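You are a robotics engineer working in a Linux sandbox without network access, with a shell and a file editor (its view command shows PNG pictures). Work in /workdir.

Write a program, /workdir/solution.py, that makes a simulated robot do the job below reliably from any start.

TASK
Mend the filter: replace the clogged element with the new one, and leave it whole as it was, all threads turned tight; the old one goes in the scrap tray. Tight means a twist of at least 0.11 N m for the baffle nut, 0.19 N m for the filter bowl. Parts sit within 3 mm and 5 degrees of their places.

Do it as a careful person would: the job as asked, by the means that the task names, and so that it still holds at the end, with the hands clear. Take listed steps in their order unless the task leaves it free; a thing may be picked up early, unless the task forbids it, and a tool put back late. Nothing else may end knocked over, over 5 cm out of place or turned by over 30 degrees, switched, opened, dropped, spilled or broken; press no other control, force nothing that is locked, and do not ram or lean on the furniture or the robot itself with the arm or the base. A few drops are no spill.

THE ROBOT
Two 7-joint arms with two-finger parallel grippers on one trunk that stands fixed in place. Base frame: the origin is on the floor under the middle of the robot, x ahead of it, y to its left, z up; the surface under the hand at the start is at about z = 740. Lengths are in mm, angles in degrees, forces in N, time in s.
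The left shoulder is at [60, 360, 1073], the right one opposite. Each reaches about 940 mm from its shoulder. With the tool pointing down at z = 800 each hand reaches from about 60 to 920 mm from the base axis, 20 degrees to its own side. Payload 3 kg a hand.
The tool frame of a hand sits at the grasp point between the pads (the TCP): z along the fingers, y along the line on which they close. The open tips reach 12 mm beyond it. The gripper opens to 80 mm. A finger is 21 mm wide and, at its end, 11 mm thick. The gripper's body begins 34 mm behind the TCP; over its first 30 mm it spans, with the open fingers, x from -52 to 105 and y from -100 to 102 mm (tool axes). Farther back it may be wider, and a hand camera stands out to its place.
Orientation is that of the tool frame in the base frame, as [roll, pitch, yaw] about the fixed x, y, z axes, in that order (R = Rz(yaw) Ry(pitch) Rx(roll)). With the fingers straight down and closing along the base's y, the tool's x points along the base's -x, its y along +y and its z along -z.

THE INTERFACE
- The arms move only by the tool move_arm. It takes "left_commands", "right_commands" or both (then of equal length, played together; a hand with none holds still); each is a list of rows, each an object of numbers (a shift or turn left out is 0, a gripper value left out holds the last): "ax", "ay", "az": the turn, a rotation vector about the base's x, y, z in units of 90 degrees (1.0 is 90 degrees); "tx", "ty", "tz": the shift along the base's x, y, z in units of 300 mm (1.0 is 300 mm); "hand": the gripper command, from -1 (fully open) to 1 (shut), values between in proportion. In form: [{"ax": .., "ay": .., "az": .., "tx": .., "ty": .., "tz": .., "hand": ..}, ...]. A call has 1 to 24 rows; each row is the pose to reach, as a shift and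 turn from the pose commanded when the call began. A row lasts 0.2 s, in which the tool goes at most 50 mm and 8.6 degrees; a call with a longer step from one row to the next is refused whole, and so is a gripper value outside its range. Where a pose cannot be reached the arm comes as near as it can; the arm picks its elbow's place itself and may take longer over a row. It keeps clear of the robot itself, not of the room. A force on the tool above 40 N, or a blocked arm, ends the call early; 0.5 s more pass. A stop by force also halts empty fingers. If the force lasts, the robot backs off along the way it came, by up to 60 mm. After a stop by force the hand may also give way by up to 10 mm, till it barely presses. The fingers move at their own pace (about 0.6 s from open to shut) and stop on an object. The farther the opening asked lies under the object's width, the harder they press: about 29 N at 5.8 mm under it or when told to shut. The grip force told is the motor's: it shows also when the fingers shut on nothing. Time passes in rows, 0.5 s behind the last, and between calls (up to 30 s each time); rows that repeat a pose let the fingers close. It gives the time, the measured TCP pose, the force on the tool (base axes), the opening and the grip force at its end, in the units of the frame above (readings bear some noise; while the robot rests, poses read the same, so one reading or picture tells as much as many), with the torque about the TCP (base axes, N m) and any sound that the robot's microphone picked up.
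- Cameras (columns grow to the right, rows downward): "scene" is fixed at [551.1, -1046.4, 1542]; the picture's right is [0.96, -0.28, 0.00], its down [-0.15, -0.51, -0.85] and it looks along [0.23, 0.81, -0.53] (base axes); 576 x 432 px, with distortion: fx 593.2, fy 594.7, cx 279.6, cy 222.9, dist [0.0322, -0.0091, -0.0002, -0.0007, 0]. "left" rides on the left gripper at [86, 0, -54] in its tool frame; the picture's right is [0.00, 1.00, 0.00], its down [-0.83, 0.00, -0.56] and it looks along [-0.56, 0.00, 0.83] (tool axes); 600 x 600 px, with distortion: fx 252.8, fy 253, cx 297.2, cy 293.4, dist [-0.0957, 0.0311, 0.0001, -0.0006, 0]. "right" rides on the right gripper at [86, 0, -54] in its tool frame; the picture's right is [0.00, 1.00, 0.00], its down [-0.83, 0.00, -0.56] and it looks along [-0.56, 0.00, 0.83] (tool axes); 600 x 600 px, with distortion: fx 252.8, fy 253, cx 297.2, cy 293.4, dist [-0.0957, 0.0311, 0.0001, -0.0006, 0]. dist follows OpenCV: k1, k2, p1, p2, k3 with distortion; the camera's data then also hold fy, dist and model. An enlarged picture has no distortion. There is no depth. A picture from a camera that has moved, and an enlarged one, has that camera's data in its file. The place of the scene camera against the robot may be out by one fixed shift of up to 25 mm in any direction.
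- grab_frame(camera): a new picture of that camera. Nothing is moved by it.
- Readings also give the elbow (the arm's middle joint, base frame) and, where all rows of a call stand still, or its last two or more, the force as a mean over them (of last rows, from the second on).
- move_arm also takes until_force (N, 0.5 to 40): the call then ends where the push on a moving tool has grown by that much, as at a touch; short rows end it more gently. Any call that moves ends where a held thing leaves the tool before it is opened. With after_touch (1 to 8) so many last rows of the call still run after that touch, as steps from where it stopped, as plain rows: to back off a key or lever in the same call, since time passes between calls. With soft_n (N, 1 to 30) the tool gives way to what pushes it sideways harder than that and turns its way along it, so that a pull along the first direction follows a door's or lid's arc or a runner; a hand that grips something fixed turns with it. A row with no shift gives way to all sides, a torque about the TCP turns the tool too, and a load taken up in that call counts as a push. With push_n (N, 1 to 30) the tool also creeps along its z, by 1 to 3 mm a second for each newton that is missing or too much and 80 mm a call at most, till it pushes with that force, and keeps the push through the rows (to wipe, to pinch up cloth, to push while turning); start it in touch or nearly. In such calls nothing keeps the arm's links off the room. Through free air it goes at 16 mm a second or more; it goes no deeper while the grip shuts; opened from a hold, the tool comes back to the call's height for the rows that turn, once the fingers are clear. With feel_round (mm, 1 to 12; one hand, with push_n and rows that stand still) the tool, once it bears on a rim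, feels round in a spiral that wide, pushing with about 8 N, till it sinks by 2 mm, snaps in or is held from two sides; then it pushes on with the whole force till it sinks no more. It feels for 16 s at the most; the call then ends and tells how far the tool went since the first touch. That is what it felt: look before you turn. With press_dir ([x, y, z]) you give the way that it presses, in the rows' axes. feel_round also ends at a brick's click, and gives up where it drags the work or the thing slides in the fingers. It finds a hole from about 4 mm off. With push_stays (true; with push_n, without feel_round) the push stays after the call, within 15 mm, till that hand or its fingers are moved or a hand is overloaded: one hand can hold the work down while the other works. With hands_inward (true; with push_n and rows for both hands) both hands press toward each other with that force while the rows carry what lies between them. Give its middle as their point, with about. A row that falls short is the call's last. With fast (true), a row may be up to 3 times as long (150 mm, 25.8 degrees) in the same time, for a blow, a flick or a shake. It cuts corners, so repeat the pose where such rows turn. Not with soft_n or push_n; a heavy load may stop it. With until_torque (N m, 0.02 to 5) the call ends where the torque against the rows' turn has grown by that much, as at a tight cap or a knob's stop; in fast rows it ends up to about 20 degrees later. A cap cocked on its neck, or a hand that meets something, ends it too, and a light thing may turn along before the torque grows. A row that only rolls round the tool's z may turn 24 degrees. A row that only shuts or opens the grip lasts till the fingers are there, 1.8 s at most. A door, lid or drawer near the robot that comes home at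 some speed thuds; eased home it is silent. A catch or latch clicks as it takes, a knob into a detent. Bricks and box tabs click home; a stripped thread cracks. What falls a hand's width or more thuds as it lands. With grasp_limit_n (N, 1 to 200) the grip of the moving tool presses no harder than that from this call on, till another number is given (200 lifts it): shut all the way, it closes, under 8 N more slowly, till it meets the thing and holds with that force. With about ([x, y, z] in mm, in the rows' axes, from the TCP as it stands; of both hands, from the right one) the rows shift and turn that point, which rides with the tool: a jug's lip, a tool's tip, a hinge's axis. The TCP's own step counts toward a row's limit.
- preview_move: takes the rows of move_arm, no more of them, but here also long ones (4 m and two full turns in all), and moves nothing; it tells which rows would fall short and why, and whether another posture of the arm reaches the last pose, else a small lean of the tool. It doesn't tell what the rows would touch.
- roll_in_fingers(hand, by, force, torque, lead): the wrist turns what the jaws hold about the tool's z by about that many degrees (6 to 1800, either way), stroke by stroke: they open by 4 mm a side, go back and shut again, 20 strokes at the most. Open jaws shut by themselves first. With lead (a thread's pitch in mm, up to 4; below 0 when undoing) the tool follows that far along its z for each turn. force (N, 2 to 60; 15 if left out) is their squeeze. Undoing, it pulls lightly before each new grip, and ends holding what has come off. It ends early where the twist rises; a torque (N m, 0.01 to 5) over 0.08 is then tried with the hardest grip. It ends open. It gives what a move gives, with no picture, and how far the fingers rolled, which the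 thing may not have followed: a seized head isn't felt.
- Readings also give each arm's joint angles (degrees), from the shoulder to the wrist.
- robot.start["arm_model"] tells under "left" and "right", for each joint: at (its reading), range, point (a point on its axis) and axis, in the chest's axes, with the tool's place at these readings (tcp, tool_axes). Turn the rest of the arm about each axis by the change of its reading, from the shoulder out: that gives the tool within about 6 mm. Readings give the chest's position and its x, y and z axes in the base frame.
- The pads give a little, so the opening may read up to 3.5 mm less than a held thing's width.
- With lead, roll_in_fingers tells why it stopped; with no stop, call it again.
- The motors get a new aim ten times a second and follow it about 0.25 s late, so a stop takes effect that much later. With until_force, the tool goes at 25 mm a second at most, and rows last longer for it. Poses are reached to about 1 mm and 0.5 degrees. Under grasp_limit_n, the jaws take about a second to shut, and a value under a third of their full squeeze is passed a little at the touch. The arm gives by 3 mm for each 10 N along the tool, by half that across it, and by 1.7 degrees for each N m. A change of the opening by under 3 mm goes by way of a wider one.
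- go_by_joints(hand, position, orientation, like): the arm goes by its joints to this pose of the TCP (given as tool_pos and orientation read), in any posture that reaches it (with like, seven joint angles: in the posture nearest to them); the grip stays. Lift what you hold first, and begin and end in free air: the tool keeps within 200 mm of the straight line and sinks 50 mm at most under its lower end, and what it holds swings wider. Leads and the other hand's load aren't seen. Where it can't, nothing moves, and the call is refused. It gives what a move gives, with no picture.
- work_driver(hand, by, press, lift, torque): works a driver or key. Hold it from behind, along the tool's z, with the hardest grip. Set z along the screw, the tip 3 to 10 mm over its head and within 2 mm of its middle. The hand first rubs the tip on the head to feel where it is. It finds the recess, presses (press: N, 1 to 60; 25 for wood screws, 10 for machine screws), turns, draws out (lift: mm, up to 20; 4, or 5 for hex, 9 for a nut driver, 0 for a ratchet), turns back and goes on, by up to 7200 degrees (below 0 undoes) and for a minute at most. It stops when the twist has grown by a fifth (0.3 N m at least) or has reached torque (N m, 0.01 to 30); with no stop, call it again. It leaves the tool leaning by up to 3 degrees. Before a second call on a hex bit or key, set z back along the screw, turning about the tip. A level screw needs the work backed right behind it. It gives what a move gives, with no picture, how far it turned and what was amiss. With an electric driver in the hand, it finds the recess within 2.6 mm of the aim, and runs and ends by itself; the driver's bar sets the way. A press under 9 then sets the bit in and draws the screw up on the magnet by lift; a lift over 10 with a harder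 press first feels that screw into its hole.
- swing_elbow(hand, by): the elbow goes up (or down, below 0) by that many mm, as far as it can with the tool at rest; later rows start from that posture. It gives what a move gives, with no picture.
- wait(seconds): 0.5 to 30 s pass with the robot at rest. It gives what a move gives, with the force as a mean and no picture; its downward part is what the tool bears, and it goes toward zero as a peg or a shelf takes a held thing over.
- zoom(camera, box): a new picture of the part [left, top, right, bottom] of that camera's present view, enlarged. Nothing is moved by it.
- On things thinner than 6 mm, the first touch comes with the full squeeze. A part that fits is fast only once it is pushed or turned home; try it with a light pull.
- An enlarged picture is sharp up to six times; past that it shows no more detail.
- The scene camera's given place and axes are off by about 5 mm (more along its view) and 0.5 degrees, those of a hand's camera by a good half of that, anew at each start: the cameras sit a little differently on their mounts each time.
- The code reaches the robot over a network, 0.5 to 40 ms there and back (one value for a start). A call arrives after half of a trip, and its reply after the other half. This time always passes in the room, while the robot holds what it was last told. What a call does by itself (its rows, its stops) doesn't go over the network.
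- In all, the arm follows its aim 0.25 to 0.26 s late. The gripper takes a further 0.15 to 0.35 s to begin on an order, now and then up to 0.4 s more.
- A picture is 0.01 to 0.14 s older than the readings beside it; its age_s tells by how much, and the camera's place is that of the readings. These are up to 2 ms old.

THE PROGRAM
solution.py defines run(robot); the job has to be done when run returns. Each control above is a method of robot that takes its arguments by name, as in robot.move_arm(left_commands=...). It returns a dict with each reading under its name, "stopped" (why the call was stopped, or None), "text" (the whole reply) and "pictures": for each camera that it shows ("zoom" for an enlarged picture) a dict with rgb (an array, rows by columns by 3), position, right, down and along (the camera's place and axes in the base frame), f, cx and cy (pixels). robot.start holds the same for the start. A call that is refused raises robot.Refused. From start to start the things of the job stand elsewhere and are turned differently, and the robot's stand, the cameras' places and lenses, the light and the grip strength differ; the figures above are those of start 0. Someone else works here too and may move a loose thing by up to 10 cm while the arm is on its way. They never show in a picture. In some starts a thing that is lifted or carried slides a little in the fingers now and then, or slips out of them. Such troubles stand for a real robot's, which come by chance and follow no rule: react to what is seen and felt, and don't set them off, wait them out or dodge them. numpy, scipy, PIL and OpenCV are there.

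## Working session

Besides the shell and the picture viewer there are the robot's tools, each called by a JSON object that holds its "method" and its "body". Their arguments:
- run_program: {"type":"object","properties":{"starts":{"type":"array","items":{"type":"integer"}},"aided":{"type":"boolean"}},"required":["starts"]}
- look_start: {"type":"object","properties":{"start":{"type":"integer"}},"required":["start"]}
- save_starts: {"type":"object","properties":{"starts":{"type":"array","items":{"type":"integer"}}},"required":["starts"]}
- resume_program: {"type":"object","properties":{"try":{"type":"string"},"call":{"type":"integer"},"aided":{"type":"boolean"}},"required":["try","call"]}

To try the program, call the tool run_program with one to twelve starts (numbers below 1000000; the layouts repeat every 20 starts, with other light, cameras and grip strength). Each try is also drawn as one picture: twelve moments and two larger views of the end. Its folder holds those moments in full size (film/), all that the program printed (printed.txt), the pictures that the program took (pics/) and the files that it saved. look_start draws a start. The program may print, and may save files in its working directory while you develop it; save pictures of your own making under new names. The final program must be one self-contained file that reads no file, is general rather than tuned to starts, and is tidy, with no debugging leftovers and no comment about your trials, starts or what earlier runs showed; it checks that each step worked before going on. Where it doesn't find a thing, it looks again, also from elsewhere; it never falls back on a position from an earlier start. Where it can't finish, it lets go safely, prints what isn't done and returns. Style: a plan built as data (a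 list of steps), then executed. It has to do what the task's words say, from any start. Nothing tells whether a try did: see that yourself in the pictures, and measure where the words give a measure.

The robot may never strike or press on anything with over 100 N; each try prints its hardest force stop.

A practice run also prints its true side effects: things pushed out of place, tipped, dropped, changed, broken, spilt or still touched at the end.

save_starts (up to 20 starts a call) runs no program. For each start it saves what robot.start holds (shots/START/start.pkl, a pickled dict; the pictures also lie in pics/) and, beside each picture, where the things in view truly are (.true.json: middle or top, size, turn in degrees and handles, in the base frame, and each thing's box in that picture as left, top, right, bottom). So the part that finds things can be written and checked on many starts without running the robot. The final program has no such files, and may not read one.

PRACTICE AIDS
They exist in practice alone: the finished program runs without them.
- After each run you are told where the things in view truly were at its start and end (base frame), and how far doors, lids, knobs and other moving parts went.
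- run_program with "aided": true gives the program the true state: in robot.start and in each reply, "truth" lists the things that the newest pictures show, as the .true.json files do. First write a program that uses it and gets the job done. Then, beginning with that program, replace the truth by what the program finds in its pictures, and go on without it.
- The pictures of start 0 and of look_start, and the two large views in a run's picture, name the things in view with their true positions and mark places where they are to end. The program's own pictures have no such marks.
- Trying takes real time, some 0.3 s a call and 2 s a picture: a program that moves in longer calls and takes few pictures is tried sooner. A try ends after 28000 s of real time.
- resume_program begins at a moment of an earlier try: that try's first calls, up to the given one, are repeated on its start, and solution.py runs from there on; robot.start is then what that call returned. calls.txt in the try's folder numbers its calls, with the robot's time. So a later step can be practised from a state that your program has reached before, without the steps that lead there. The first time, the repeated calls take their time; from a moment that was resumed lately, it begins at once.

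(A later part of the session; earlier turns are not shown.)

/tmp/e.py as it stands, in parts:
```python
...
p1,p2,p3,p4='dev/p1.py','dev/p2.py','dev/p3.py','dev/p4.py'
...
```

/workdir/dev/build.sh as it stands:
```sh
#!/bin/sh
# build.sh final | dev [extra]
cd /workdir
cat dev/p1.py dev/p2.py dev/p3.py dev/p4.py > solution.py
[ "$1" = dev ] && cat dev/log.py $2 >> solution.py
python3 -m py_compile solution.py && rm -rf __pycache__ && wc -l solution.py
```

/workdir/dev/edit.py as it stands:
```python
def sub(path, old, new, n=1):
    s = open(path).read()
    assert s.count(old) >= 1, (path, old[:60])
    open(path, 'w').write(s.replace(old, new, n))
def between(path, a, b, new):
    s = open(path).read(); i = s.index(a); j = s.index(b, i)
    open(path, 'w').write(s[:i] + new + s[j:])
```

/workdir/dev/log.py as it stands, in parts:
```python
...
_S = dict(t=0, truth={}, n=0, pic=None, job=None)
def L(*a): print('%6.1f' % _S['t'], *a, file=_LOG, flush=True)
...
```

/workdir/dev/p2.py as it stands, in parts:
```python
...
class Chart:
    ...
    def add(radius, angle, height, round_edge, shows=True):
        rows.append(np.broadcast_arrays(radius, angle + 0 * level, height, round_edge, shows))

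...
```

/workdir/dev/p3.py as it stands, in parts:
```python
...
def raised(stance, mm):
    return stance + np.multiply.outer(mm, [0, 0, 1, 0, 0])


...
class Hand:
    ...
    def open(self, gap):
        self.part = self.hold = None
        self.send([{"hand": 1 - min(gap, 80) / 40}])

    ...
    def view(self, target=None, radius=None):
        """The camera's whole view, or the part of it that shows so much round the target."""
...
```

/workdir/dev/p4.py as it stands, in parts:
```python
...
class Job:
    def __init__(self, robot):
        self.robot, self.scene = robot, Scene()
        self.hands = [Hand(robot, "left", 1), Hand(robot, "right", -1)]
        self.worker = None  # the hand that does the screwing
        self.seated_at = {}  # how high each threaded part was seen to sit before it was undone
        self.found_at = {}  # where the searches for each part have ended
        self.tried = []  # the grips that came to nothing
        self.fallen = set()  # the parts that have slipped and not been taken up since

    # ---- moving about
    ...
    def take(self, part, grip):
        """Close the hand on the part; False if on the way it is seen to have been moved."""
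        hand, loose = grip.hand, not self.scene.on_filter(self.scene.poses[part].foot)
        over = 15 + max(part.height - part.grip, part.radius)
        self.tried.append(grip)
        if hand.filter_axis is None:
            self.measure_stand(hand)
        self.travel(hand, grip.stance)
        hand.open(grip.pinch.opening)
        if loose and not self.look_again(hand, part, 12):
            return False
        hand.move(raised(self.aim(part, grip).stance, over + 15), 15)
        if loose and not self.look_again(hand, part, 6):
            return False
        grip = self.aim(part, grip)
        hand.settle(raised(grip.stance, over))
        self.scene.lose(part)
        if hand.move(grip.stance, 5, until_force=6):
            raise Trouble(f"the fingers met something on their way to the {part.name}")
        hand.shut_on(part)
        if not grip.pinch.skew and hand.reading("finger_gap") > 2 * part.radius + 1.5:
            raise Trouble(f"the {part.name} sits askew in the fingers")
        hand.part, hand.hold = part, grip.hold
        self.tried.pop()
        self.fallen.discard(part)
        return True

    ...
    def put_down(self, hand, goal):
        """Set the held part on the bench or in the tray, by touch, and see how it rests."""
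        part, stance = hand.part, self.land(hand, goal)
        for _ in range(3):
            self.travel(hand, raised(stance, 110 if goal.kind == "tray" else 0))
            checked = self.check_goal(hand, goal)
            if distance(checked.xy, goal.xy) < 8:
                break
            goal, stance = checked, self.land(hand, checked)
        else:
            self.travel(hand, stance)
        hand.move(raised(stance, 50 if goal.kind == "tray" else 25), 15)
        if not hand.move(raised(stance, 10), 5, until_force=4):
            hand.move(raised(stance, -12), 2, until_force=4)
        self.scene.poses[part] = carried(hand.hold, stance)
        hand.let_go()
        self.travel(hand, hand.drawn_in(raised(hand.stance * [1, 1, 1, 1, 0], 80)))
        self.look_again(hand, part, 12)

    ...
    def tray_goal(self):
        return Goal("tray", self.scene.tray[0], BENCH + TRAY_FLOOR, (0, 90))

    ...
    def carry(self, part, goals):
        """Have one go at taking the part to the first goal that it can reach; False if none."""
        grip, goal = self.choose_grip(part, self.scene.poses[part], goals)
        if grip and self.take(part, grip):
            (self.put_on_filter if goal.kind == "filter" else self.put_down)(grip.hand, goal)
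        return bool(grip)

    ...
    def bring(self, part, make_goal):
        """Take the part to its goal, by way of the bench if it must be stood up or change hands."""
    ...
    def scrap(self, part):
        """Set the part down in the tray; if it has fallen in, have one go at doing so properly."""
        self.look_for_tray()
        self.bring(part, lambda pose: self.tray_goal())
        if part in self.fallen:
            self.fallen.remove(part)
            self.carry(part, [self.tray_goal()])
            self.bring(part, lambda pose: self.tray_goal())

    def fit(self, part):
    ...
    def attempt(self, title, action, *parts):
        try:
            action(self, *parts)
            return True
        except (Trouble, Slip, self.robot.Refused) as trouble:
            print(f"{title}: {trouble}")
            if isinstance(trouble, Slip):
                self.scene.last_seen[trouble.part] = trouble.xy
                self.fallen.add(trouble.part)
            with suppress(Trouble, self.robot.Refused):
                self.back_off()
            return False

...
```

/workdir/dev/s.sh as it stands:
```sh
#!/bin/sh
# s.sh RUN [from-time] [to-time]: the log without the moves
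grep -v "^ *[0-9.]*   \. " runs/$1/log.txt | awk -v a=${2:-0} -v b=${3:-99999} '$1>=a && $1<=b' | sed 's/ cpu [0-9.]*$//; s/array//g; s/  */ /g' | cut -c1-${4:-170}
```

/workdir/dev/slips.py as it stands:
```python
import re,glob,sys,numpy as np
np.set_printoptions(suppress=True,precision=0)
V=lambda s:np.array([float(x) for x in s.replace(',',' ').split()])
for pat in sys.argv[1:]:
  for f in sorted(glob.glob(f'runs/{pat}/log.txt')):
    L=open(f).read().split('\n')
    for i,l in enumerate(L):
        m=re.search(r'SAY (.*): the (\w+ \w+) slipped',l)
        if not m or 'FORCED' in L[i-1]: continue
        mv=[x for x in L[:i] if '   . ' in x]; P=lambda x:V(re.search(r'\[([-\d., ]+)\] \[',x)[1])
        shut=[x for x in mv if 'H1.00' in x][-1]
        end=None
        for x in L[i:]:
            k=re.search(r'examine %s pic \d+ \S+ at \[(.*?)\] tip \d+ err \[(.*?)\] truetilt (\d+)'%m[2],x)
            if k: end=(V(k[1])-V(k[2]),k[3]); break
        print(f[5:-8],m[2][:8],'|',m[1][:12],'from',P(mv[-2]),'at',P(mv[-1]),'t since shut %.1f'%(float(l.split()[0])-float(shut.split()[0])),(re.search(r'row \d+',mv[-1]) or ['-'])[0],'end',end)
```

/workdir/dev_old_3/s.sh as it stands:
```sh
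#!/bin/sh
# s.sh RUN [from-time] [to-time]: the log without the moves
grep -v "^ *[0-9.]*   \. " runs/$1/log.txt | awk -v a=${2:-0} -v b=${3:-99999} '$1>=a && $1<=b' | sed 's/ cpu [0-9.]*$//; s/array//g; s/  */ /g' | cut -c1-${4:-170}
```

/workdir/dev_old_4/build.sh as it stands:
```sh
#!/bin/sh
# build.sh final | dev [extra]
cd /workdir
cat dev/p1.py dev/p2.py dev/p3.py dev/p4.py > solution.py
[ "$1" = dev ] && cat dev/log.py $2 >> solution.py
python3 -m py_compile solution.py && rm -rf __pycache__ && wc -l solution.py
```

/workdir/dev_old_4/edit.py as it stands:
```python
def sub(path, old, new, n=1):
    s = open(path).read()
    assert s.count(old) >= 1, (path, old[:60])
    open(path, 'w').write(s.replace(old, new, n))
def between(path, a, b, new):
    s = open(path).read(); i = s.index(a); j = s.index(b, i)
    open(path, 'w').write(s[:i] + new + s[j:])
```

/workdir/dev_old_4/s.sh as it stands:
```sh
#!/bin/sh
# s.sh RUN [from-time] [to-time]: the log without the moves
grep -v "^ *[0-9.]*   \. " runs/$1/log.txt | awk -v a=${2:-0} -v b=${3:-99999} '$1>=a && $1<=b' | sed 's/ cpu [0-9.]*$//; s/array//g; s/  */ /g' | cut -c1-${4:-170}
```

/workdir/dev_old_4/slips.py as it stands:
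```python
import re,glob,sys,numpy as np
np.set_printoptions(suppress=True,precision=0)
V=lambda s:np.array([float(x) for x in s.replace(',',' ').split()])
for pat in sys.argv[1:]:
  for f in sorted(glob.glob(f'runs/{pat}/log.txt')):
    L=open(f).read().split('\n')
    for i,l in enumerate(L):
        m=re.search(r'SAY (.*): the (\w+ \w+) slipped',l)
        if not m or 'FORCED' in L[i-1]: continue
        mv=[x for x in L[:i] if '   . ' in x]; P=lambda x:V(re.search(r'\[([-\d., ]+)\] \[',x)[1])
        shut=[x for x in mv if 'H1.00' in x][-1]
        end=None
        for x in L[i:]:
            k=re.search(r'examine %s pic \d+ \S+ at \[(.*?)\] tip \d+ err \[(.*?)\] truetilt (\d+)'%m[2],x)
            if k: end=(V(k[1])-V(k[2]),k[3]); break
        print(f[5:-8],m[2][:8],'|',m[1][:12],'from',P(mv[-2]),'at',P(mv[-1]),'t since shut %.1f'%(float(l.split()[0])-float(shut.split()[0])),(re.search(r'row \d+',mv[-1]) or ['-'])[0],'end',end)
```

```bash
cd /workdir; python3 dev/slips.py '01[5-9]_*' '02[0-3]_*' | cut -c1-200; ls runs/021_start2* -d | head -3; ls runs/024_start246; grep -il "dropped" runs/*/*.txt runs/*/*.json 2>/dev/null | head
```

```text
015_start42 baffle n | put the baff from [ 759. -286.  890.] at [763. -97. 890.] t since shut 4.9 row 8 end (array([ 760., -211.,  748.]), '0')
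015_start46 baffle n | put the baff from [ 804. -314.  882.] at [764.  -1. 888.] t since shut 5.9 row 11 end (array([ 777., -108.,  748.]), '0')
015_start46 baffle n | put the baff from [ 776. -108.  757.] at [ 775. -109.  875.] t since shut 2.4 - end (array([800., -72., 752.]), '19')
015_start55 filter b | set the filt from [764. -53. 946.] at [ 720. -206.  944.] t since shut 11.8 row 18 end (array([ 692., -244.,  762.]), '93')
015_start57 filter b | set the filt from [766.  50. 947.] at [670. 197. 947.] t since shut 12.2 row 16 end (array([648., 245., 762.]), '93')
015_start57 filter b | set the filt from [670. -76. 930.] at [669. 101. 930.] t since shut 7.7 row 15 end (array([663.,  41., 790.]), '0')
015_start57 new elem | put the new  from [758. -32. 764.] at [757. -33. 874.] t since shut 2.9 row 8 end (array([755., -51., 752.]), '90')
015_start65 filter b | set the filt from [ 765. -100.  882.] at [ 765. -100.  948.] t since shut 8.2 row 5 end (array([ 765., -100.,  857.]), '0')
015_start65 filter b | put the filt from [ 684. -329.  945.] at [ 767. -100.  946.] t since shut 6.8 row 9 end (array([ 596., -144.,  762.]), '93')
017_start200 new elem | put the new  from [ 835. -290.  764.] at [ 835. -289.  881.] t since shut 2.6 - end (array([ 848., -305.,  752.]), '90')
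017_start206 filter b | set the filt from [766.   1. 944.] at [ 670. -134.  945.] t since shut 14.0 row 18 end (array([ 685., -112.,  790.]), '0')
017_start206 baffle n | set the baff from [764.  -0. 888.] at [ 789. -207.  878.] t since shut 10.0 row 14 end (array([ 780., -135.,  748.]), '0')
017_start210 filter b | set the filt from [ 714. -228.  922.] at [ 714. -228.  849.] t since shut 12.6 row 6 end (array([ 692., -281.,  762.]), '93')
017_start210 filter b | set the filt from [ 685. -294.  883.] at [662. -25. 883.] t since shut 5.4 row 11 end (array([ -97., -457.,   22.]), '93')
021_start214 filter b | set the filt from [ 765. -100.  891.] at [ 702. -250.  860.] t since shut 12.3 row 23 end (array([ 716., -214.,  790.]), '0')
021_start216 new elem | put the new  from [ 642. -329.  764.] at [ 725. -173.  852.] t since shut 3.4 row 12 end (array([ 742., -364.,  756.]), '180')
021_start217 filter b | set the filt from [766.  50. 893.] at [686. 171. 872.] t since shut 11.2 row 19 end (array([697., 171., 762.]), '93')
021_start217 filter b | set the filt from [692. 183. 764.] at [679. 190. 813.] t since shut 2.4 row 8 end (array([699., 174., 762.]), '93')
021_start217 baffle n | put the baff from [668. -76. 757.] at [738.  20. 885.] t since shut 3.0 row 11 end (array([694., -40., 748.]), '0')
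021_start219 filter b | put the filt from [ 758. -208.  809.] at [ 762. -116.  917.] t since shut 2.9 row 10 end (array([ 838., -204.,  762.]), '93')
022_start225 filter b | set the filt from [ 766. -100.  893.] at [ 790. -255.  872.] t since shut 11.0 row 18 end (array([ 781., -200.,  790.]), '0')
022_start228 baffle n | set the baff from [766.   0. 889.] at [ 762. -210.  887.] t since shut 11.1 row 17 end (array([ 763., -146.,  748.]), '0')
023_start226 filter b | set the filt from [765.   0. 893.] at [ 775. -122.  864.] t since shut 12.0 row 22 end (array([771., -93., 790.]), '0')
023_start229 baffle n | upset from [683. -15. 759.] at [624.   9. 816.] t since shut 5.3 - end (array([631.,  97., 748.]), '0')
023_start232 baffle n | put the baff from [775. 472. 757.] at [774. 478. 804.] t since shut 4.4 row 17 end (array([753., 435., 748.]), '180')
runs/021_start213
runs/021_start214
runs/021_start215
calls.txt
film
film.png
log.txt
meta.pkl
pics
printed.txt
solution.py
```

```bash
cd /workdir; cat dev/moves.py
```

```text
import re,glob,sys,numpy as np
np.set_printoptions(suppress=True,precision=0)
V=lambda s:np.array([float(x) for x in s.replace(',',' ').split()]); n=0
for pat in sys.argv[1:]:
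  for f in sorted(glob.glob(f'runs/{pat}/log.txt')):
    last={}; c=None; n+=1
    for l in open(f):
        if 'measure_stand' in l and c is None: c=V(re.findall(r'\[(.*?)\]',l)[1])
        if 'H1.00' in l: last={k:v for k,v in last.items() if k!=cur} if last else last
        k=re.search(r'examine (\w+ \w+) pic \d+ \S+ at \[(.*?)\] tip \d+ err \[(.*?)\] truetilt (\d+)',l)
        if k:
            cur=k[1]; p=V(k[2])-V(k[3])
            if cur in last and np.linalg.norm(p-last[cur])>4: print(f[5:-8],l.split()[0],cur,last[cur][:2],'->',p[:2],'by %.0f'%np.linalg.norm(p-last[cur]),'rel',p[:2]-c)
            last[cur]=p
        if 'STEP' in l: cur=None
print(n)
```

```bash
cd /workdir; cat > /tmp/ed.py <<'EOF'
exec(open('dev/edit.py').read())
P='dev/p4.py'
sub(P,"""        self.fallen = set()  # the parts that have slipped and not been taken up since
""","")
sub(P,"        self.fallen.discard(part)\n","")
sub(P,'''        """Set the part down in the tray; if it has fallen in, have one go at doing so properly."""\n''',"")
sub(P,"""        if part in self.fallen:
            self.fallen.remove(part)
            self.carry(part, [self.tray_goal()])
            self.bring(part, lambda pose: self.tray_goal())
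""","")
sub(P,"                self.fallen.add(trouble.part)\n","")
sub(P,'raised(stance, 110 if goal.kind == "tray" else 0)','raised(stance, 90 if goal.kind == "tray" else 0)')
EOF
python3 /tmp/ed.py; grep -n fallen dev/p4.py; cat > dev/x6.py <<'EOF'
_ft = find_tray
def find_tray(view, hidden):
    r = _ft(view, hidden); t = _S['truth'].get('scrap tray')
    L('find_tray', 'pic', _S['pic'], 'eye', view.eye, r, t and (t.get('centre'), t.get('top'))); return r
EOF
dev/build.sh dev dev/x6.py
```

```text
1715 solution.py
```

{"method": "run_program", "body": {"starts": [260,261,262,263,264,265,266,267,268,269,270,271], "aided": true}}

```text
start 260: the program ran to its end; ended at 514 s after 303 calls; force stops 0; side effects: none; picture: runs/026_start260/film.png
truly, at the start (base frame, mm): new element middle [836.0, -291.0, 756.0], turned 19.0 degrees; baffle nut middle [765.0, -100.0, 856.0], turned -90.0 degrees; filter bowl middle [765.0, -100.0, 852.0], turned -90.0 degrees; clogged element middle [765.0, -100.0, 832.0], turned -90.0 degrees; scrap tray top [805.0, 120.0, 744.0], turned -90.0 degrees; scrap tray middle [805.0, 120.0, 757.0], turned -90.0 degrees
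truly, at the end (base frame, mm): new element middle [765.0, -100.0, 832.0], turned 68.0 degrees; baffle nut middle [765.0, -100.0, 856.0], turned 35.0 degrees; filter bowl middle [765.0, -100.0, 852.0], turned 45.0 degrees; clogged element middle [799.0, 119.0, 760.0], turned -50.0 degrees; scrap tray top [805.0, 120.0, 744.0], turned -90.0 degrees
The filter is mended.

start 261: the program ran to its end; ended at 255 s after 136 calls; force stops 0; side effects: none; picture: runs/026_start261/film.png
truly, at the start (base frame, mm): new element middle [847.0, -281.0, 756.0], turned -88.0 degrees; baffle nut middle [765.0, -250.0, 856.0], turned -90.0 degrees; filter bowl middle [765.0, -250.0, 852.0], turned -90.0 degrees; clogged element middle [765.0, -250.0, 832.0], turned -90.0 degrees; scrap tray top [805.0, -30.0, 744.0], turned -90.0 degrees
truly, at the end (base frame, mm): new element middle [847.0, -281.0, 756.0], turned -88.0 degrees; baffle nut middle [776.0, -525.0, 748.0], turned 36.0 degrees; filter bowl middle [775.0, -404.0, 790.0], turned 122.0 degrees; clogged element middle [806.0, -30.0, 760.0], turned -140.0 degrees; scrap tray top [805.0, -30.0, 744.0], turned -90.0 degrees
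put the new element on the stem: there is no room to put the new element down
put the new element on the stem: there is no room to put the new element down
put the new element on the stem: there is no room to put the new element down
put the new element on the stem: there is no room to put the new element down
put the new element on the stem: there is no room to put the new element down
put the new element on the stem: there is no room to put the new element down
put the new element on the stem: there is no room to put the new element down
Not done: put the new element on the stem; put the baffle nut on; screw the baffle nut tight; put the filter bowl on; screw the filter bowl tight; draw the hands clear.

start 262: the program ran to its end; ended at 534 s after 309 calls; force stops 0; side effects: none; picture: runs/026_start262/film.png
truly, at the start (base frame, mm): new element middle [818.0, -172.0, 756.0], turned -26.0 degrees; baffle nut middle [765.0, 0.0, 856.0], turned -90.0 degrees; filter bowl middle [765.0, 0.0, 852.0], turned -90.0 degrees; clogged element middle [765.0, 0.0, 832.0], turned -90.0 degrees; scrap tray top [805.0, 220.0, 744.0], turned -90.0 degrees
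truly, at the end (base frame, mm): new element middle [765.0, 0.0, 832.0], turned 25.0 degrees; baffle nut middle [765.0, 0.0, 856.0], turned 36.0 degrees; filter bowl middle [765.0, 0.0, 852.0], turned 134.0 degrees; clogged element middle [804.0, 221.0, 760.0], turned -17.0 degrees; scrap tray top [805.0, 220.0, 744.0], turned -90.0 degrees; scrap tray middle [805.0, 220.0, 757.0], turned -90.0 degrees
The filter is mended.

start 263: the program ran to its end; ended at 567 s after 337 calls; force stops 0; side effects: none; picture: runs/026_start263/film.png
truly, at the start (base frame, mm): new element middle [767.0, -306.0, 756.0], turned -76.0 degrees; baffle nut middle [765.0, -150.0, 856.0], turned -90.0 degrees; filter bowl middle [765.0, -150.0, 852.0], turned -90.0 degrees; clogged element middle [765.0, -150.0, 832.0], turned -90.0 degrees; scrap tray top [805.0, 70.0, 744.0], turned -90.0 degrees
truly, at the end (base frame, mm): new element middle [764.0, -150.0, 832.0], turned 5.0 degrees; baffle nut middle [765.0, -150.0, 856.0], turned 26.0 degrees; filter bowl middle [765.0, -150.0, 852.0], turned 137.0 degrees; clogged element middle [806.0, 69.0, 760.0], turned -54.0 degrees; scrap tray top [805.0, 70.0, 744.0], turned -90.0 degrees
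put the clogged element in the scrap tray: the clogged element slipped out of the fingers
put the filter bowl on: the filter bowl slipped out of the fingers
The filter is mended.

start 264: the program ran to its end; ended at 524 s after 310 calls; force stops 0; side effects: none; picture: runs/026_start264/film.png
truly, at the start (base frame, mm): new element middle [795.0, -237.0, 756.0], turned -141.0 degrees; baffle nut middle [765.0, 50.0, 856.0], turned -90.0 degrees; filter bowl middle [765.0, 50.0, 852.0], turned -90.0 degrees; clogged element middle [765.0, 50.0, 832.0], turned -90.0 degrees; scrap tray top [805.0, 270.0, 744.0], turned -90.0 degrees
truly, at the end (base frame, mm): new element middle [765.0, 49.0, 832.0], turned -114.0 degrees; baffle nut middle [765.0, 50.0, 856.0], turned 19.0 degrees; filter bowl middle [765.0, 50.0, 852.0], turned 120.0 degrees; clogged element middle [805.0, 267.0, 760.0], turned -19.0 degrees; scrap tray top [805.0, 270.0, 744.0], turned -90.0 degrees; scrap tray middle [805.0, 270.0, 757.0], turned -90.0 degrees
The filter is mended.

start 265: the program ran to its end; ended at 517 s after 304 calls; force stops 0; side effects: none; picture: runs/026_start265/film.png
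truly, at the start (base frame, mm): new element middle [774.0, -250.0, 756.0], turned -71.0 degrees; baffle nut middle [765.0, -100.0, 856.0], turned -90.0 degrees; filter bowl middle [765.0, -100.0, 852.0], turned -90.0 degrees; clogged element middle [765.0, -100.0, 832.0], turned -90.0 degrees; scrap tray top [805.0, 120.0, 744.0], turned -90.0 degrees; scrap tray middle [805.0, 120.0, 757.0], turned -90.0 degrees
truly, at the end (base frame, mm): new element middle [765.0, -100.0, 832.0], turned -70.0 degrees; baffle nut middle [765.0, -100.0, 856.0], turned 114.0 degrees; filter bowl middle [765.0, -100.0, 852.0], turned 46.0 degrees; clogged element middle [803.0, 116.0, 760.0], turned -48.0 degrees; scrap tray top [805.0, 120.0, 744.0], turned -90.0 degrees
The filter is mended.

start 266: the program ran to its end; ended at 524 s after 299 calls; force stops 0; side effects: none; picture: runs/026_start266/film.png
truly, at the start (base frame, mm): new element middle [731.0, -219.0, 756.0], turned -64.0 degrees; baffle nut middle [765.0, 0.0, 856.0], turned -90.0 degrees; filter bowl middle [765.0, 0.0, 852.0], turned -90.0 degrees; clogged element middle [765.0, 0.0, 832.0], turned -90.0 degrees; scrap tray top [805.0, 220.0, 744.0], turned -90.0 degrees
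truly, at the end (base frame, mm): new element middle [766.0, 0.0, 832.0], turned -54.0 degrees; baffle nut middle [765.0, 0.0, 856.0], turned 130.0 degrees; filter bowl middle [765.0, 0.0, 852.0], turned 136.0 degrees; clogged element middle [805.0, 220.0, 760.0], turned -20.0 degrees; scrap tray top [805.0, 220.0, 744.0], turned -90.0 degrees; scrap tray middle [805.0, 220.0, 757.0], turned -90.0 degrees
The filter is mended.

start 267: the program ran to its end; ended at 1209 s after 691 calls; force stops 0; side effects: none; picture: runs/026_start267/film.png
truly, at the start (base frame, mm): new element middle [663.0, 48.0, 756.0], turned 0.0 degrees; baffle nut middle [765.0, 0.0, 856.0], turned -90.0 degrees; filter bowl middle [765.0, 0.0, 852.0], turned -90.0 degrees; clogged element middle [765.0, 0.0, 832.0], turned -90.0 degrees; scrap tray top [805.0, 220.0, 744.0], turned -90.0 degrees; scrap tray middle [805.0, 220.0, 757.0], turned -90.0 degrees
truly, at the end (base frame, mm): new element middle [564.0, 141.0, 752.0], turned -32.0 degrees; baffle nut middle [774.0, -270.0, 748.0], turned 46.0 degrees; filter bowl middle [775.0, -149.0, 790.0], turned 126.0 degrees; clogged element middle [805.0, 217.0, 760.0], turned -20.0 degrees; scrap tray top [805.0, 220.0, 744.0], turned -90.0 degrees; leaflet middle [1017.0, -40.0, 873.0], turned -91.0 degrees; scrap tray middle [805.0, 220.0, 757.0], turned -90.0 degrees
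put the new element on the stem: the new element slipped out of the fingers
put the new element on the stem: the new element could not be brought to its place
put the new element on the stem: the new element could not be brought to its place
, grip):
                ~~~~~~~~~^^^^^^^^^^^^
  File "solution.py", line 1245, in take
    hand.open(grip.pinch.opening)
    ~~~~~~~~~^^^^^^^^^^^^^^^^^^^^
  File "solution.py", line 801, in open
    self.send([{"hand": 1 - min(gap, 80) / 40}])
    ~~~~~~~~~^^^^^^^^^^^^^^^^^^^^^^^^^^^^^^^^^^^
  File "solution.py", line 759, in send
    self.reply = self.robot.move_arm(**{f"{self.name}_commands": rows}, **options)
                 ~~~~~~~~~~~~~~~~~~~^^^^^^^^^^^^^^^^^^^^^^^^^^^^^^^^^^^^^^^^^^^^^^
  File "solution.py", line 1655, in f
    if _S['n'] > 850 or _S['t'] > 1200: raise RuntimeError('dev cap')
                                        ^^^^^^^^^^^^^^^^^^^^^^^^^^^^^
RuntimeError: dev cap

start 268: the program ran to its end; ended at 539 s after 304 calls; force stops 0; side effects: none; picture: runs/026_start268/film.png
truly, at the start (base frame, mm): new element middle [773.0, -197.0, 756.0], turned -153.0 degrees; baffle nut middle [765.0, 0.0, 856.0], turned -90.0 degrees; filter bowl middle [765.0, 0.0, 852.0], turned -90.0 degrees; clogged element middle [765.0, 0.0, 832.0], turned -90.0 degrees; scrap tray top [805.0, 220.0, 744.0], turned -90.0 degrees
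truly, at the end (base frame, mm): new element middle [765.0, 0.0, 832.0], turned -173.0 degrees; baffle nut middle [765.0, 0.0, 856.0], turned 23.0 degrees; filter bowl middle [765.0, 0.0, 852.0], turned 133.0 degrees; clogged element middle [803.0, 220.0, 760.0], turned -20.0 degrees; scrap tray top [805.0, 220.0, 744.0], turned -90.0 degrees; scrap tray middle [805.0, 220.0, 757.0], turned -90.0 degrees
The filter is mended.

start 269: the program ran to its end; ended at 494 s after 296 calls; force stops 0; side effects: none; picture: runs/026_start269/film.png
truly, at the start (base frame, mm): new element middle [767.0, -259.0, 756.0], turned -118.0 degrees; baffle nut middle [765.0, -150.0, 856.0], turned -90.0 degrees; filter bowl middle [765.0, -150.0, 852.0], turned -90.0 degrees; clogged element middle [765.0, -150.0, 832.0], turned -90.0 degrees; scrap tray top [805.0, 70.0, 744.0], turned -90.0 degrees
truly, at the end (base frame, mm): new element middle [765.0, -151.0, 832.0], turned 2.0 degrees; baffle nut middle [765.0, -150.0, 856.0], turned 27.0 degrees; filter bowl middle [765.0, -150.0, 852.0], turned 149.0 degrees; clogged element middle [805.0, 67.0, 760.0], turned -140.0 degrees; scrap tray top [805.0, 70.0, 744.0], turned -90.0 degrees
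The filter is mended.

start 270: the program ran to its end; ended at 535 s after 318 calls; force stops 0; side effects: none; picture: runs/026_start270/film.png
truly, at the start (base frame, mm): new element middle [834.0, -226.0, 756.0], turned -20.0 degrees; baffle nut middle [765.0, -50.0, 856.0], turned -90.0 degrees; filter bowl middle [765.0, -50.0, 852.0], turned -90.0 degrees; clogged element middle [765.0, -50.0, 832.0], turned -90.0 degrees; scrap tray top [805.0, 170.0, 744.0], turned -90.0 degrees
truly, at the end (base frame, mm): new element middle [765.0, -49.0, 832.0], turned -99.0 degrees; baffle nut middle [765.0, -50.0, 856.0], turned -168.0 degrees; filter bowl middle [765.0, -50.0, 852.0], turned 145.0 degrees; clogged element middle [801.0, 167.0, 760.0], turned -33.0 degrees; scrap tray top [805.0, 170.0, 744.0], turned -90.0 degrees
set the baffle nut aside: the baffle nut slipped out of the fingers
The filter is mended.

start 271: the program ran to its end; ended at 504 s after 297 calls; force stops 0; side effects: none; picture: runs/026_start271/film.png
truly, at the start (base frame, mm): new element middle [725.0, -232.0, 756.0], turned -131.0 degrees; baffle nut middle [765.0, -50.0, 856.0], turned -90.0 degrees; filter bowl middle [765.0, -50.0, 852.0], turned -90.0 degrees; clogged element middle [765.0, -50.0, 832.0], turned -90.0 degrees; scrap tray top [805.0, 170.0, 744.0], turned -90.0 degrees
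truly, at the end (base frame, mm): new element middle [765.0, -50.0, 832.0], turned -101.0 degrees; baffle nut middle [765.0, -50.0, 856.0], turned 123.0 degrees; filter bowl middle [765.0, -50.0, 852.0], turned 137.0 degrees; clogged element middle [804.0, 174.0, 760.0], turned -60.0 degrees; scrap tray top [805.0, 170.0, 744.0], turned -90.0 degrees
The filter is mended.
```

```bash
cd /workdir; dev/s.sh 026_start261 0 999 260 | grep -v "^ *[0-9.]* examine .* 0\.[0-3]" | tail -42; grep -h find_tray runs/026_*/log.txt | sed 's/array//g; s/np.float64//g; s/  */ /g' | cut -c1-150 | awk '$1>200' | head -40
```

```text
 0.0 STEP look over the bench
 4.3 find_tray pic 7 eye [ 573. -198.8 1074.2] (([804.2, -31.3]), np.float64(0.05897280421142386)) ([805.0, -30.0, 757.0], None)
 4.3 examine new element pic 13 0.65 at [ 850.7 -288.8 756. ] tip 0 err [ 3.7 -7.8 0. ] truetilt 0
 4.3 survey (([ 765., -256.]), np.float64(-1.5)) (([804.2, -31.3]), np.float64(0.05897280421142386)) [(([1005.9, -293.4, 858.7]), ([ 30. , 225. , 148.5]), np.float64(3.999999999999999))]
 4.3 STEP measure where the filter stands
 23.4 measure_stand right [ 0.7 -0.2 -4.5 -0.1 0. 0. ] [ 765. -249.6]
 23.4 STEP unscrew the filter bowl
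 30.9 height_on_filter filter bowl pic 28 0.71 rise -0.60 (([ 765., -250., 852.]), 0)
 72.5 unscrew [ 765. -250.2]
 72.5 STEP set the filter bowl aside
 78.2 check_goal bench [ 775. -405.]
 85.2 examine filter bowl pic 55 0.68 at [ 774.3 -404.5 790. ] tip 0 err [-0.7 -0.5 0. ] truetilt 0
 85.2 STEP unscrew the baffle nut
 93.4 height_on_filter baffle nut pic 62 0.77 rise -0.80 (([ 765., -250., 856.]), 0)
 177.8 unscrew [ 765.1 -250.1]
 177.8 STEP set the baffle nut aside
 183.1 check_goal bench [ 775. -525.]
 191.7 examine baffle nut pic 111 0.72 at [ 775.9 -525.1 748. ] tip 0 err [-0.1 -0.1 0. ] truetilt 0
 191.7 STEP put the clogged element in the scrap tray
 191.7 find_tray pic 112 eye [ 718.9 -592.4 950.7] None (None, [805.0, -30.0, 744.0])
 191.7 find_tray pic 113 eye [ 434. 400.2 1075.8] None (None, [805.0, -30.0, 744.0])
 198.3 find_tray pic 115 eye [ 604.3 -30.7 1046.6] (([806. , -30.3]), np.float64(0.2911268139806034)) ([805.0, -30.0, 757.0], None)
 198.3 can_reach True [ 764.4 -250.3 839.9 50. -16. ] [805. -30.3 767.9 0. -16. ]
 198.3 choose_grip right [ 764.4 -250.3 839.9 50. -16. ] slant -16 (20.5, 0, 43) -> tray [806. -30.3]
 215.9 find_tray pic 124 eye [703.5 -29.8 888.7] (([805.5, -30. ]), np.float64(0.2698396738891628)) ([805.0, -30.0, 757.0], None)
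 215.9 check_goal tray [805.5 -30. ]
 225.1 STEP put the new element on the stem
 225.1 SAY put the new element on the stem: there is no room to put the new element down
 230.9 SAY put the new element on the stem: there is no room to put the new element down
 234.9 SAY put the new element on the stem: there is no room to put the new element down
 238.7 SAY put the new element on the stem: there is no room to put the new element down
 238.7 SAY put the new element on the stem: there is no room to put the new element down
 238.7 SAY put the new element on the stem: there is no room to put the new element down
 238.7 SAY put the new element on the stem: there is no room to put the new element down
 254.9 SAY Not done: put the new element on the stem; put the baffle nut on; screw the baffle nut tight; put the filter bowl on; screw the filter bowl tight; draw the hands clear.
 254.9 END
 204.0 find_tray pic 116 eye [ 607.3 116. 1045. ] (([799.1, 118. ]), (-3.7897368256660504e-06)) ([805.0, 120.0, 757.0], None)
 239.4 find_tray pic 134 eye [698. 119.4 890.2] (([804.5, 119.4]), (0.022378870421260418)) ([805.0, 120.0, 757.0], None)
 215.9 find_tray pic 124 eye [703.5 -29.8 888.7] (([805.5, -30. ]), (0.2698396738891628)) ([805.0, -30.0, 757.0], None)
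 200.9 find_tray pic 114 eye [ 607.6 224.1 1047.5] (([802.7, 221.9]), (-0.23952931724016854)) ([805.0, 220.0, 757.0], None)
 238.8 find_tray pic 132 eye [709. 222.9 904.8] (([804.9, 220.7]), (0.16422046814078634)) ([805.0, 220.0, 757.0], None)
 204.6 find_tray pic 115 eye [ 609.8 61.2 1047. ] (([806.2, 68.1]), (-0.05487043203848622)) ([805.0, 70.0, 757.0], None)
 232.0 find_tray pic 130 eye [ 699.5 -163. 954.8] (([806. , 70.8]), (0.7371236514663687)) ([805.0, 70.0, 757.0], None)
 273.4 find_tray pic 151 eye [697.9 73.3 875.9] (([806.2, 70.6]), (-0.6505527974171221)) ([805.0, 70.0, 757.0], None)
 209.9 find_tray pic 120 eye [721.6 268.5 933.8] (([805.5, 268.1]), (0.25423482481859244)) ([805.0, 270.0, 757.0], None)
 204.1 find_tray pic 114 eye [ 614.1 130.2 1043.3] (([804.6, 115.3]), (0.018048226026158246)) ([805.0, 120.0, 757.0], None)
 240.3 find_tray pic 131 eye [707.5 118.4 885.1] (([806.3, 119.2]), (0.5739679652163766)) ([805.0, 120.0, 757.0], None)
 233.1 find_tray pic 124 eye [715.1 221.1 900.1] (([806.2, 220.8]), (0.08375209463646213)) ([805.0, 220.0, 757.0], None)
 204.4 find_tray pic 114 eye [ 607.5 215.3 1044.1] (([805.8, 217.4]), (0.28752293708392285)) ([805.0, 220.0, 757.0], None)
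 241.3 find_tray pic 130 eye [714. 217.4 899.6] (([805.8, 218.9]), (0.3716468305548283)) ([805.0, 220.0, 757.0], None)
 231.9 find_tray pic 125 eye [714.5 218.3 899.2] (([806.5, 219. ]), (0.1736977646207588)) ([805.0, 220.0, 757.0], None)
 200.8 find_tray pic 114 eye [ 606.6 67.9 1044.3] (([805.1, 67.4]), (0.43160487260726776)) ([805.0, 70.0, 757.0], None)
 227.2 find_tray pic 127 eye [705. 49.9 874.8] (([806.1, 69.3]), (0.3515060754155394)) ([805.0, 70.0, 757.0], None)
 222.4 find_tray pic 122 eye [708.2 168.1 900. ] (([804.5, 169.6]), (0.3890650114375638)) ([805.0, 170.0, 757.0], None)
 221.7 find_tray pic 122 eye [712.9 168.5 900.5] (([806.2, 169.2]), (0.09861836740928868)) ([805.0, 170.0, 757.0], None)
```

```bash
cd /workdir; dev/s.sh 026_start267 230 640 200 | head -80
```

```text
 241.3 find_tray pic 130 eye [714. 217.4 899.6] (([805.8, 218.9]), np.float64(0.3716468305548283)) ([805.0, 220.0, 757.0], None)
 241.3 check_goal tray [805.8 218.9]
 250.7 examine clogged element pic 136 0.70 at [805.7 215.6 760. ] tip 0 err [ 0.7 -1.4 0. ] truetilt 0
 250.7 STEP put the new element on the stem
 256.1 can_reach True [663.8 46.8 764. 10. -8. ] [765. -1.1 840. 70. -8. ]
 256.1 choose_grip right [663.8 46.8 764. 10. -8. ] slant -8 (20.5, 0, 43) -> filter [765.2 -0.6]
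 261.8 examine new element pic 141 0.65 at [662.6 46.9 756. ] tip 0 err [-0.4 -1.1 0. ] truetilt 0
 264.5 examine new element pic 143 0.62 at [661.8 47. 756. ] tip 0 err [-1.2 -1. 0. ] truetilt 0
 276.7 SAY put the new element on the stem: the new element slipped out of the fingers
 279.8 examine new element pic 155 0.26 at [576.1 568.7 751.5] tip 90 err [ 12.1 427.7 -0.5] truetilt 90
 279.8 examine new element pic 156 0.20 at [576.2 481.2 751.5] tip 90 err [ 12.2 340.2 -0.5] truetilt 90
 279.8 examine new element pic 157 0.20 at [587.2 102. 756. ] tip 0 err [ 23.2 -39. 4. ] truetilt 90
 279.8 height_on_filter new element pic 158 0.47 rise -4.00 (([564., 141., 752.]), 90)
 279.8 examine new element pic 160 0.34 at [824.3 653.6 751.5] tip 90 err [260.3 512.6 -0.5] truetilt 90
 279.8 examine new element pic 161 0.23 at [623.2 641. 751.5] tip 90 err [ 59.2 500. -0.5] truetilt 90
 279.8 examine new element pic 162 0.26 at [745.5 641. 751.5] tip 90 err [181.5 500. -0.5] truetilt 90
 279.8 height_on_filter new element pic 163 0.48 rise -1.60 (([564., 141., 752.]), 90)
 291.9 examine new element pic 167 0.22 at [1094.7 594.4 751.5] tip 90 err [530.7 453.4 -0.5] truetilt 90
 291.9 examine new element pic 168 0.22 at [1044.8 594.2 751.5] tip 90 err [480.8 453.2 -0.5] truetilt 90
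 291.9 examine new element pic 169 0.22 at [1084. 594.3 751.5] tip 90 err [520. 453.3 -0.5] truetilt 90
 291.9 height_on_filter new element pic 170 0.34 rise -4.00 (([564., 141., 752.]), 90)
 300.5 examine new element pic 174 0.20 at [574.1 380.5 751.5] tip 90 err [ 10.1 239.5 -0.5] truetilt 90
 300.5 examine new element pic 175 0.28 at [556.9 -82.3 751.5] tip 90 err [ -7.1 -223.3 -0.5] truetilt 90
 300.5 examine new element pic 176 0.25 at [574.9 87.7 751.5] tip 90 err [ 10.9 -53.3 -0.5] truetilt 90
 300.5 height_on_filter new element pic 177 0.38 rise 21.00 (([564., 141., 752.]), 90)
 309.4 examine new element pic 181 0.22 at [ 562.1 -271.7 756. ] tip 0 err [ -1.9 -412.7 4. ] truetilt 90
 309.4 examine new element pic 182 0.17 at [574.4 -29.3 751.5] tip 90 err [ 10.4 -170.3 -0.5] truetilt 90
 309.4 examine new element pic 183 0.22 at [554.4 92.1 751.5] tip 90 err [ -9.6 -48.9 -0.5] truetilt 90
 309.4 height_on_filter new element pic 184 0.42 rise 7.20 (([564., 141., 752.]), 90)
 317.4 examine new element pic 187 0.18 at [582.7 465.9 751.5] tip 90 err [ 18.7 324.9 -0.5] truetilt 90
 317.4 examine new element pic 188 0.25 at [ 927.8 -212.3 751.5] tip 90 err [ 363.8 -353.3 -0.5] truetilt 90
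 317.4 examine new element pic 189 0.19 at [582.9 405.8 751.5] tip 90 err [ 18.9 264.8 -0.5] truetilt 90
 317.4 height_on_filter new element pic 190 0.42 rise -1.40 (([564., 141., 752.]), 90)
 328.8 examine new element pic 194 0.49 at [843.5 129.5 751.5] tip 90 err [279.5 -11.5 -0.5] truetilt 90
 328.8 examine new element pic 195 0.50 at [861.7 153.5 751.5] tip 90 err [297.7 12.5 -0.5] truetilt 90
 328.8 examine new element pic 196 0.19 at [ 690.7 -618.3 751.5] tip 90 err [ 126.7 -759.3 -0.5] truetilt 90
 328.8 height_on_filter new element pic 197 0.40 rise -3.60 (([564., 141., 752.]), 90)
 336.4 examine new element pic 201 0.17 at [959. 627.4 751.5] tip 90 err [395. 486.4 -0.5] truetilt 90
 336.4 examine new element pic 202 0.36 at [633.7 635.4 751.5] tip 90 err [ 69.7 494.4 -0.5] truetilt 90
 336.4 examine new element pic 203 0.26 at [789.8 635.1 751.5] tip 90 err [225.8 494.1 -0.5] truetilt 90
 336.4 height_on_filter new element pic 204 0.37 rise 44.20 (([564., 141., 752.]), 90)
 336.4 can_reach True [861.1 154.2 757.4 -50.5 -16. ] [673.4 -1. 757.3 -20. -16. ]
 336.4 choose_grip left [861.1 154.2 757.4 -50.5 -16. ] slant 74 (16.0, -15, 52) -> shift [670. 0.]
 351.1 examine new element pic 208 0.29 at [856.2 172.7 756. ] tip 0 err [292.2 31.7 4. ] truetilt 90
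 353.9 examine new element pic 211 0.20 at [ 681.2 -557.4 751.5] tip 90 err [ 117.2 -698.4 -0.5] truetilt 90
 353.9 examine new element pic 212 0.53 at [804.7 17.2 759.5] tip 90 err [ 240.7 -123.8 7.5] truetilt 90
 353.9 examine new element pic 213 0.30 at [ 630.4 -609.5 751.5] tip 90 err [ 66.4 -750.5 -0.5] truetilt 90
 353.9 height_on_filter new element pic 214 0.42 rise -4.00 (([564., 141., 752.]), 90)
 353.9 examine new element pic 216 0.28 at [856.6 192.6 756. ] tip 0 err [292.6 51.6 4. ] truetilt 90
 353.9 examine new element pic 217 0.20 at [ 611.4 -627.9 751.5] tip 90 err [ 47.4 -768.9 -0.5] truetilt 90
 353.9 examine new element pic 218 0.30 at [861.5 238.5 756. ] tip 0 err [297.5 97.5 4. ] truetilt 90
 353.9 height_on_filter new element pic 219 0.45 rise -4.00 (([564., 141., 752.]), 90)
 364.2 examine new element pic 222 0.23 at [1027.3 616.6 751.5] tip 90 err [463.3 475.6 -0.5] truetilt 90
 364.2 examine new element pic 223 0.23 at [965.2 616.9 751.5] tip 90 err [401.2 475.9 -0.5] truetilt 90
 364.2 examine new element pic 224 0.23 at [1025.7 616.6 751.5] tip 90 err [461.7 475.6 -0.5] truetilt 90
 364.2 height_on_filter new element pic 225 0.37 rise -4.00 (([564., 141., 752.]), 90)
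 370.7 examine new element pic 228 0.20 at [577.9 516.8 751.5] tip 90 err [ 13.9 375.8 -0.5] truetilt 90
 370.7 examine new element pic 229 0.18 at [577.5 421.1 751.5] tip 90 err [ 13.5 280.1 -0.5] truetilt 90
 370.7 examine new element pic 230 0.18 at [577. 259.2 751.5] tip 90 err [ 13. 118.2 -0.5] truetilt 90
 370.7 height_on_filter new element pic 231 0.56 rise 29.60 (([564., 141., 752.]), 90)
 378.1 examine new element pic 234 0.30 at [1090.4 160.2 751.5] tip 90 err [526.4 19.2 -0.5] truetilt 90
 378.1 examine new element pic 235 0.25 at [1019.4 188. 751.5] tip 90 err [455.4 47. -0.5] truetilt 90
 378.1 examine new element pic 236 0.26 at [587.2 168.6 756. ] tip 0 err [23.2 27.6 4. ] truetilt 90
 378.1 height_on_filter new element pic 237 0.15 rise 28.40 (([564., 141., 752.]), 90)
 384.2 examine new element pic 240 0.25 at [586.7 596.7 751.5] tip 90 err [ 22.7 455.7 -0.5] truetilt 90
 384.2 examine new element pic 241 0.31 at [930.9 -90.6 756. ] tip 0 err [ 366.9 -231.6 4. ] truetilt 90
 384.2 examine new element pic 242 0.30 at [586.1 110.9 751.5] tip 90 err [ 22.1 -30.1 -0.5] truetilt 90
 384.2 height_on_filter new element pic 243 0.37 rise -4.00 (([564., 141., 752.]), 90)
 394.9 examine new element pic 247 0.28 at [836. 284.8 756. ] tip 0 err [272. 143.8 4. ] truetilt 90
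 394.9 examine new element pic 248 0.33 at [858.7 257.5 751.5] tip 90 err [294.7 116.5 -0.5] truetilt 90
 394.9 examine new element pic 249 0.40 at [869.6 165.4 751.5] tip 90 err [305.6 24.4 -0.5] truetilt 90
 394.9 height_on_filter new element pic 250 0.39 rise -4.00 (([564., 141., 752.]), 90)
 402.2 examine new element pic 254 0.20 at [1029.1 167.3 751.5] tip 90 err [465.1 26.3 -0.5] truetilt 90
 402.2 examine new element pic 255 0.38 at [591.9 647. 751.5] tip 90 err [ 27.9 506. -0.5] truetilt 90
 402.2 examine new element pic 256 0.21 at [962.1 643.5 751.5] tip 90 err [398.1 502.5 -0.5] truetilt 90
 402.2 height_on_filter new element pic 257 -0.00 rise -4.00 (([564., 141., 752.]), 90)
 402.2 choose_grip None
 415.8 can_reach True [ 774.7 -150.3 809. 60. 0. ] [ 775. -150. 809. 60. -0.]
 415.8 choose_grip right [ 774.7 -150.3 809. 60. 0. ] slant -0 (65.5, 0, 62) -> shift [ 775. -150.]
 420.3 examine filter bowl pic 262 0.67 at [ 774.3 -150. 790. ] tip 0 err [-0.7 -1. 0. ] truetilt 0
```

```bash
cd /workdir; awk '$1>=264 && $1<=280' runs/026_start267/log.txt | grep "   \. " | sed 's/  */ /g' | cut -c1-330; cat dev/data.py; ls runs/026_start267/pics | sed -n 1,6p
```

```text
 264.5 . 142 r 5 [662.8, 46.6, 806.4] [-179.9, 8.1, -169.9] F [-0.7, 0.2, 0.4] T -0.02 gap 42.6 
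 266.7 . 144 r 2 [662.3, 48.0, 791.0] [-179.9, 8.1, -169.9] F [0.0, 0.0, -0.4] T 0.01 gap 42.6 
 268.4 . 145 r 2 [660.5, 46.7, 791.4] [-179.9, 8.1, -169.9] F [-0.3, -0.8, -0.4] T -0.05 gap 42.6 
 269.3 . 146 r 2 [660.5, 46.9, 790.3] [179.7, 7.8, -170.0] F [-0.2, -0.1, 0.5] T 0.0 gap 42.6 
 270.2 . 147 r 2 [661.2, 46.0, 790.4] [179.7, 7.8, -170.0] F [0.2, 0.2, -0.4] T -0.01 gap 42.6 
 272.0 . 148 r 6 {'until_force': 6} [660.9, 46.2, 763.4] [179.7, 7.8, -170.0] F [0.0, 0.3, -0.9] T 0.0 gap 42.6 
 273.6 . 149 r 1 H1.00 [660.4, 46.3, 763.2] [-179.9, 8.1, -169.9] F [-0.9, -0.2, 0.7] T 0.02 gap 21.7 
 276.7 . 150 r 10 [752.3, 3.3, 908.9] [-179.8, 7.9, -117.1] F [0.0, -0.3, -0.7] T 0.03 gap 0.0 stopped in row 10 (right hand): the held thing left the tool; the commanded pose is now the measured one
 277.6 . 151 l 1 H-0.15 [519.2, 401.0, 1019.8] [179.9, -0.2, 179.9] F [0.4, 0.9, -0.2] T -0.01 gap 45.5 
 278.9 . 152 r 1 H0.00 [751.2, 4.5, 908.2] [-179.8, 7.9, -117.1] F [-0.7, 0.3, 0.5] T -0.01 gap 40.1 
 279.8 . 153 r 2 [751.5, 4.7, 934.4] [-179.9, 7.9, -117.1] F [0.0, 0.1, -0.6] T 0.02 gap 40.1 
import pickle,json,glob,re,sys,os
from PIL import Image
exec(''.join(open(f'/workdir/dev/p{i}.py').read() for i in (1,2,3,4)))
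np.set_printoptions(suppress=True,precision=1,linewidth=200)
BY={p.name:p for p in (BOWL,NUT,OLD,NEW)}
class Run:
    def __init__(s,run):
        s.run=run; s.meta=pickle.load(open(f'runs/{run}/meta.pkl','rb'))
        calls=[l.split() for l in open(f'runs/{run}/calls.txt')]
        fs=sorted(glob.glob(f'runs/{run}/pics/*_zoom.png'),key=lambda f:int(re.findall(r'(\d+)_zoom',f)[0]))
        s.files=dict(zip(sorted(s.meta),fs)); s.lines=[l for l in open(f'runs/{run}/log.txt') if '   . ' not in l]
    def view(s,n):
        f=s.files[n]; j=json.load(open(f[:-4]+'.json')); m=s.meta[n]
        pic={k:np.array(j[k]) for k in ('position','right','down','along')}; pic.update(f=j.get('f',j.get('fx')),cx=j['cx'],cy=j['cy'],rgb=np.array(Image.open(f).convert('RGB')))
        return View(pic,m['mount'],m['grey'])
    def events(s,kind):
        for l in s.lines:
            m=re.match(r'\s*[\d.]+ %s (\w+ \w+) pic (\d+) '%kind,l)
            if m and int(m[2]) in s.files: yield BY[m[1]],int(m[2]),l
    def truth(s,n,part):
        t=s.meta[n]['truth'].get(part.name); return t and (np.array(t['centre']),t['tilt'])
def runs(*pats): return [Run(os.path.basename(r)) for p in pats for r in sorted(glob.glob('runs/'+p)) if os.path.exists(r+'/meta.pkl')]
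def overlay(view,part,pose,col=(0,255,0),im=None):
    im=view.picture['rgb'].copy() if im is None else im
    p,t,sh=outline(part,Pose(pose.foot[None],pose.axis[None]),view.eye)
    for q in view.project(p[0][sh[0]]): cv2.circle(im,(int(round(q[0])),int(round(q[1]))),2,col,-1)
    return im
def sheet(ims,cols,size,out='pics/z.png'):
    W=Image.new('RGB',(size*cols,size*((len(ims)+cols-1)//cols)))
    for i,im in enumerate(ims): W.paste(Image.fromarray(im).resize((size,size)),(size*(i%cols),size*(i//cols)))
    W.save(out)
000_left.json
000_left.png
000_right.json
000_right.png
000_scene.json
000_scene.png
```

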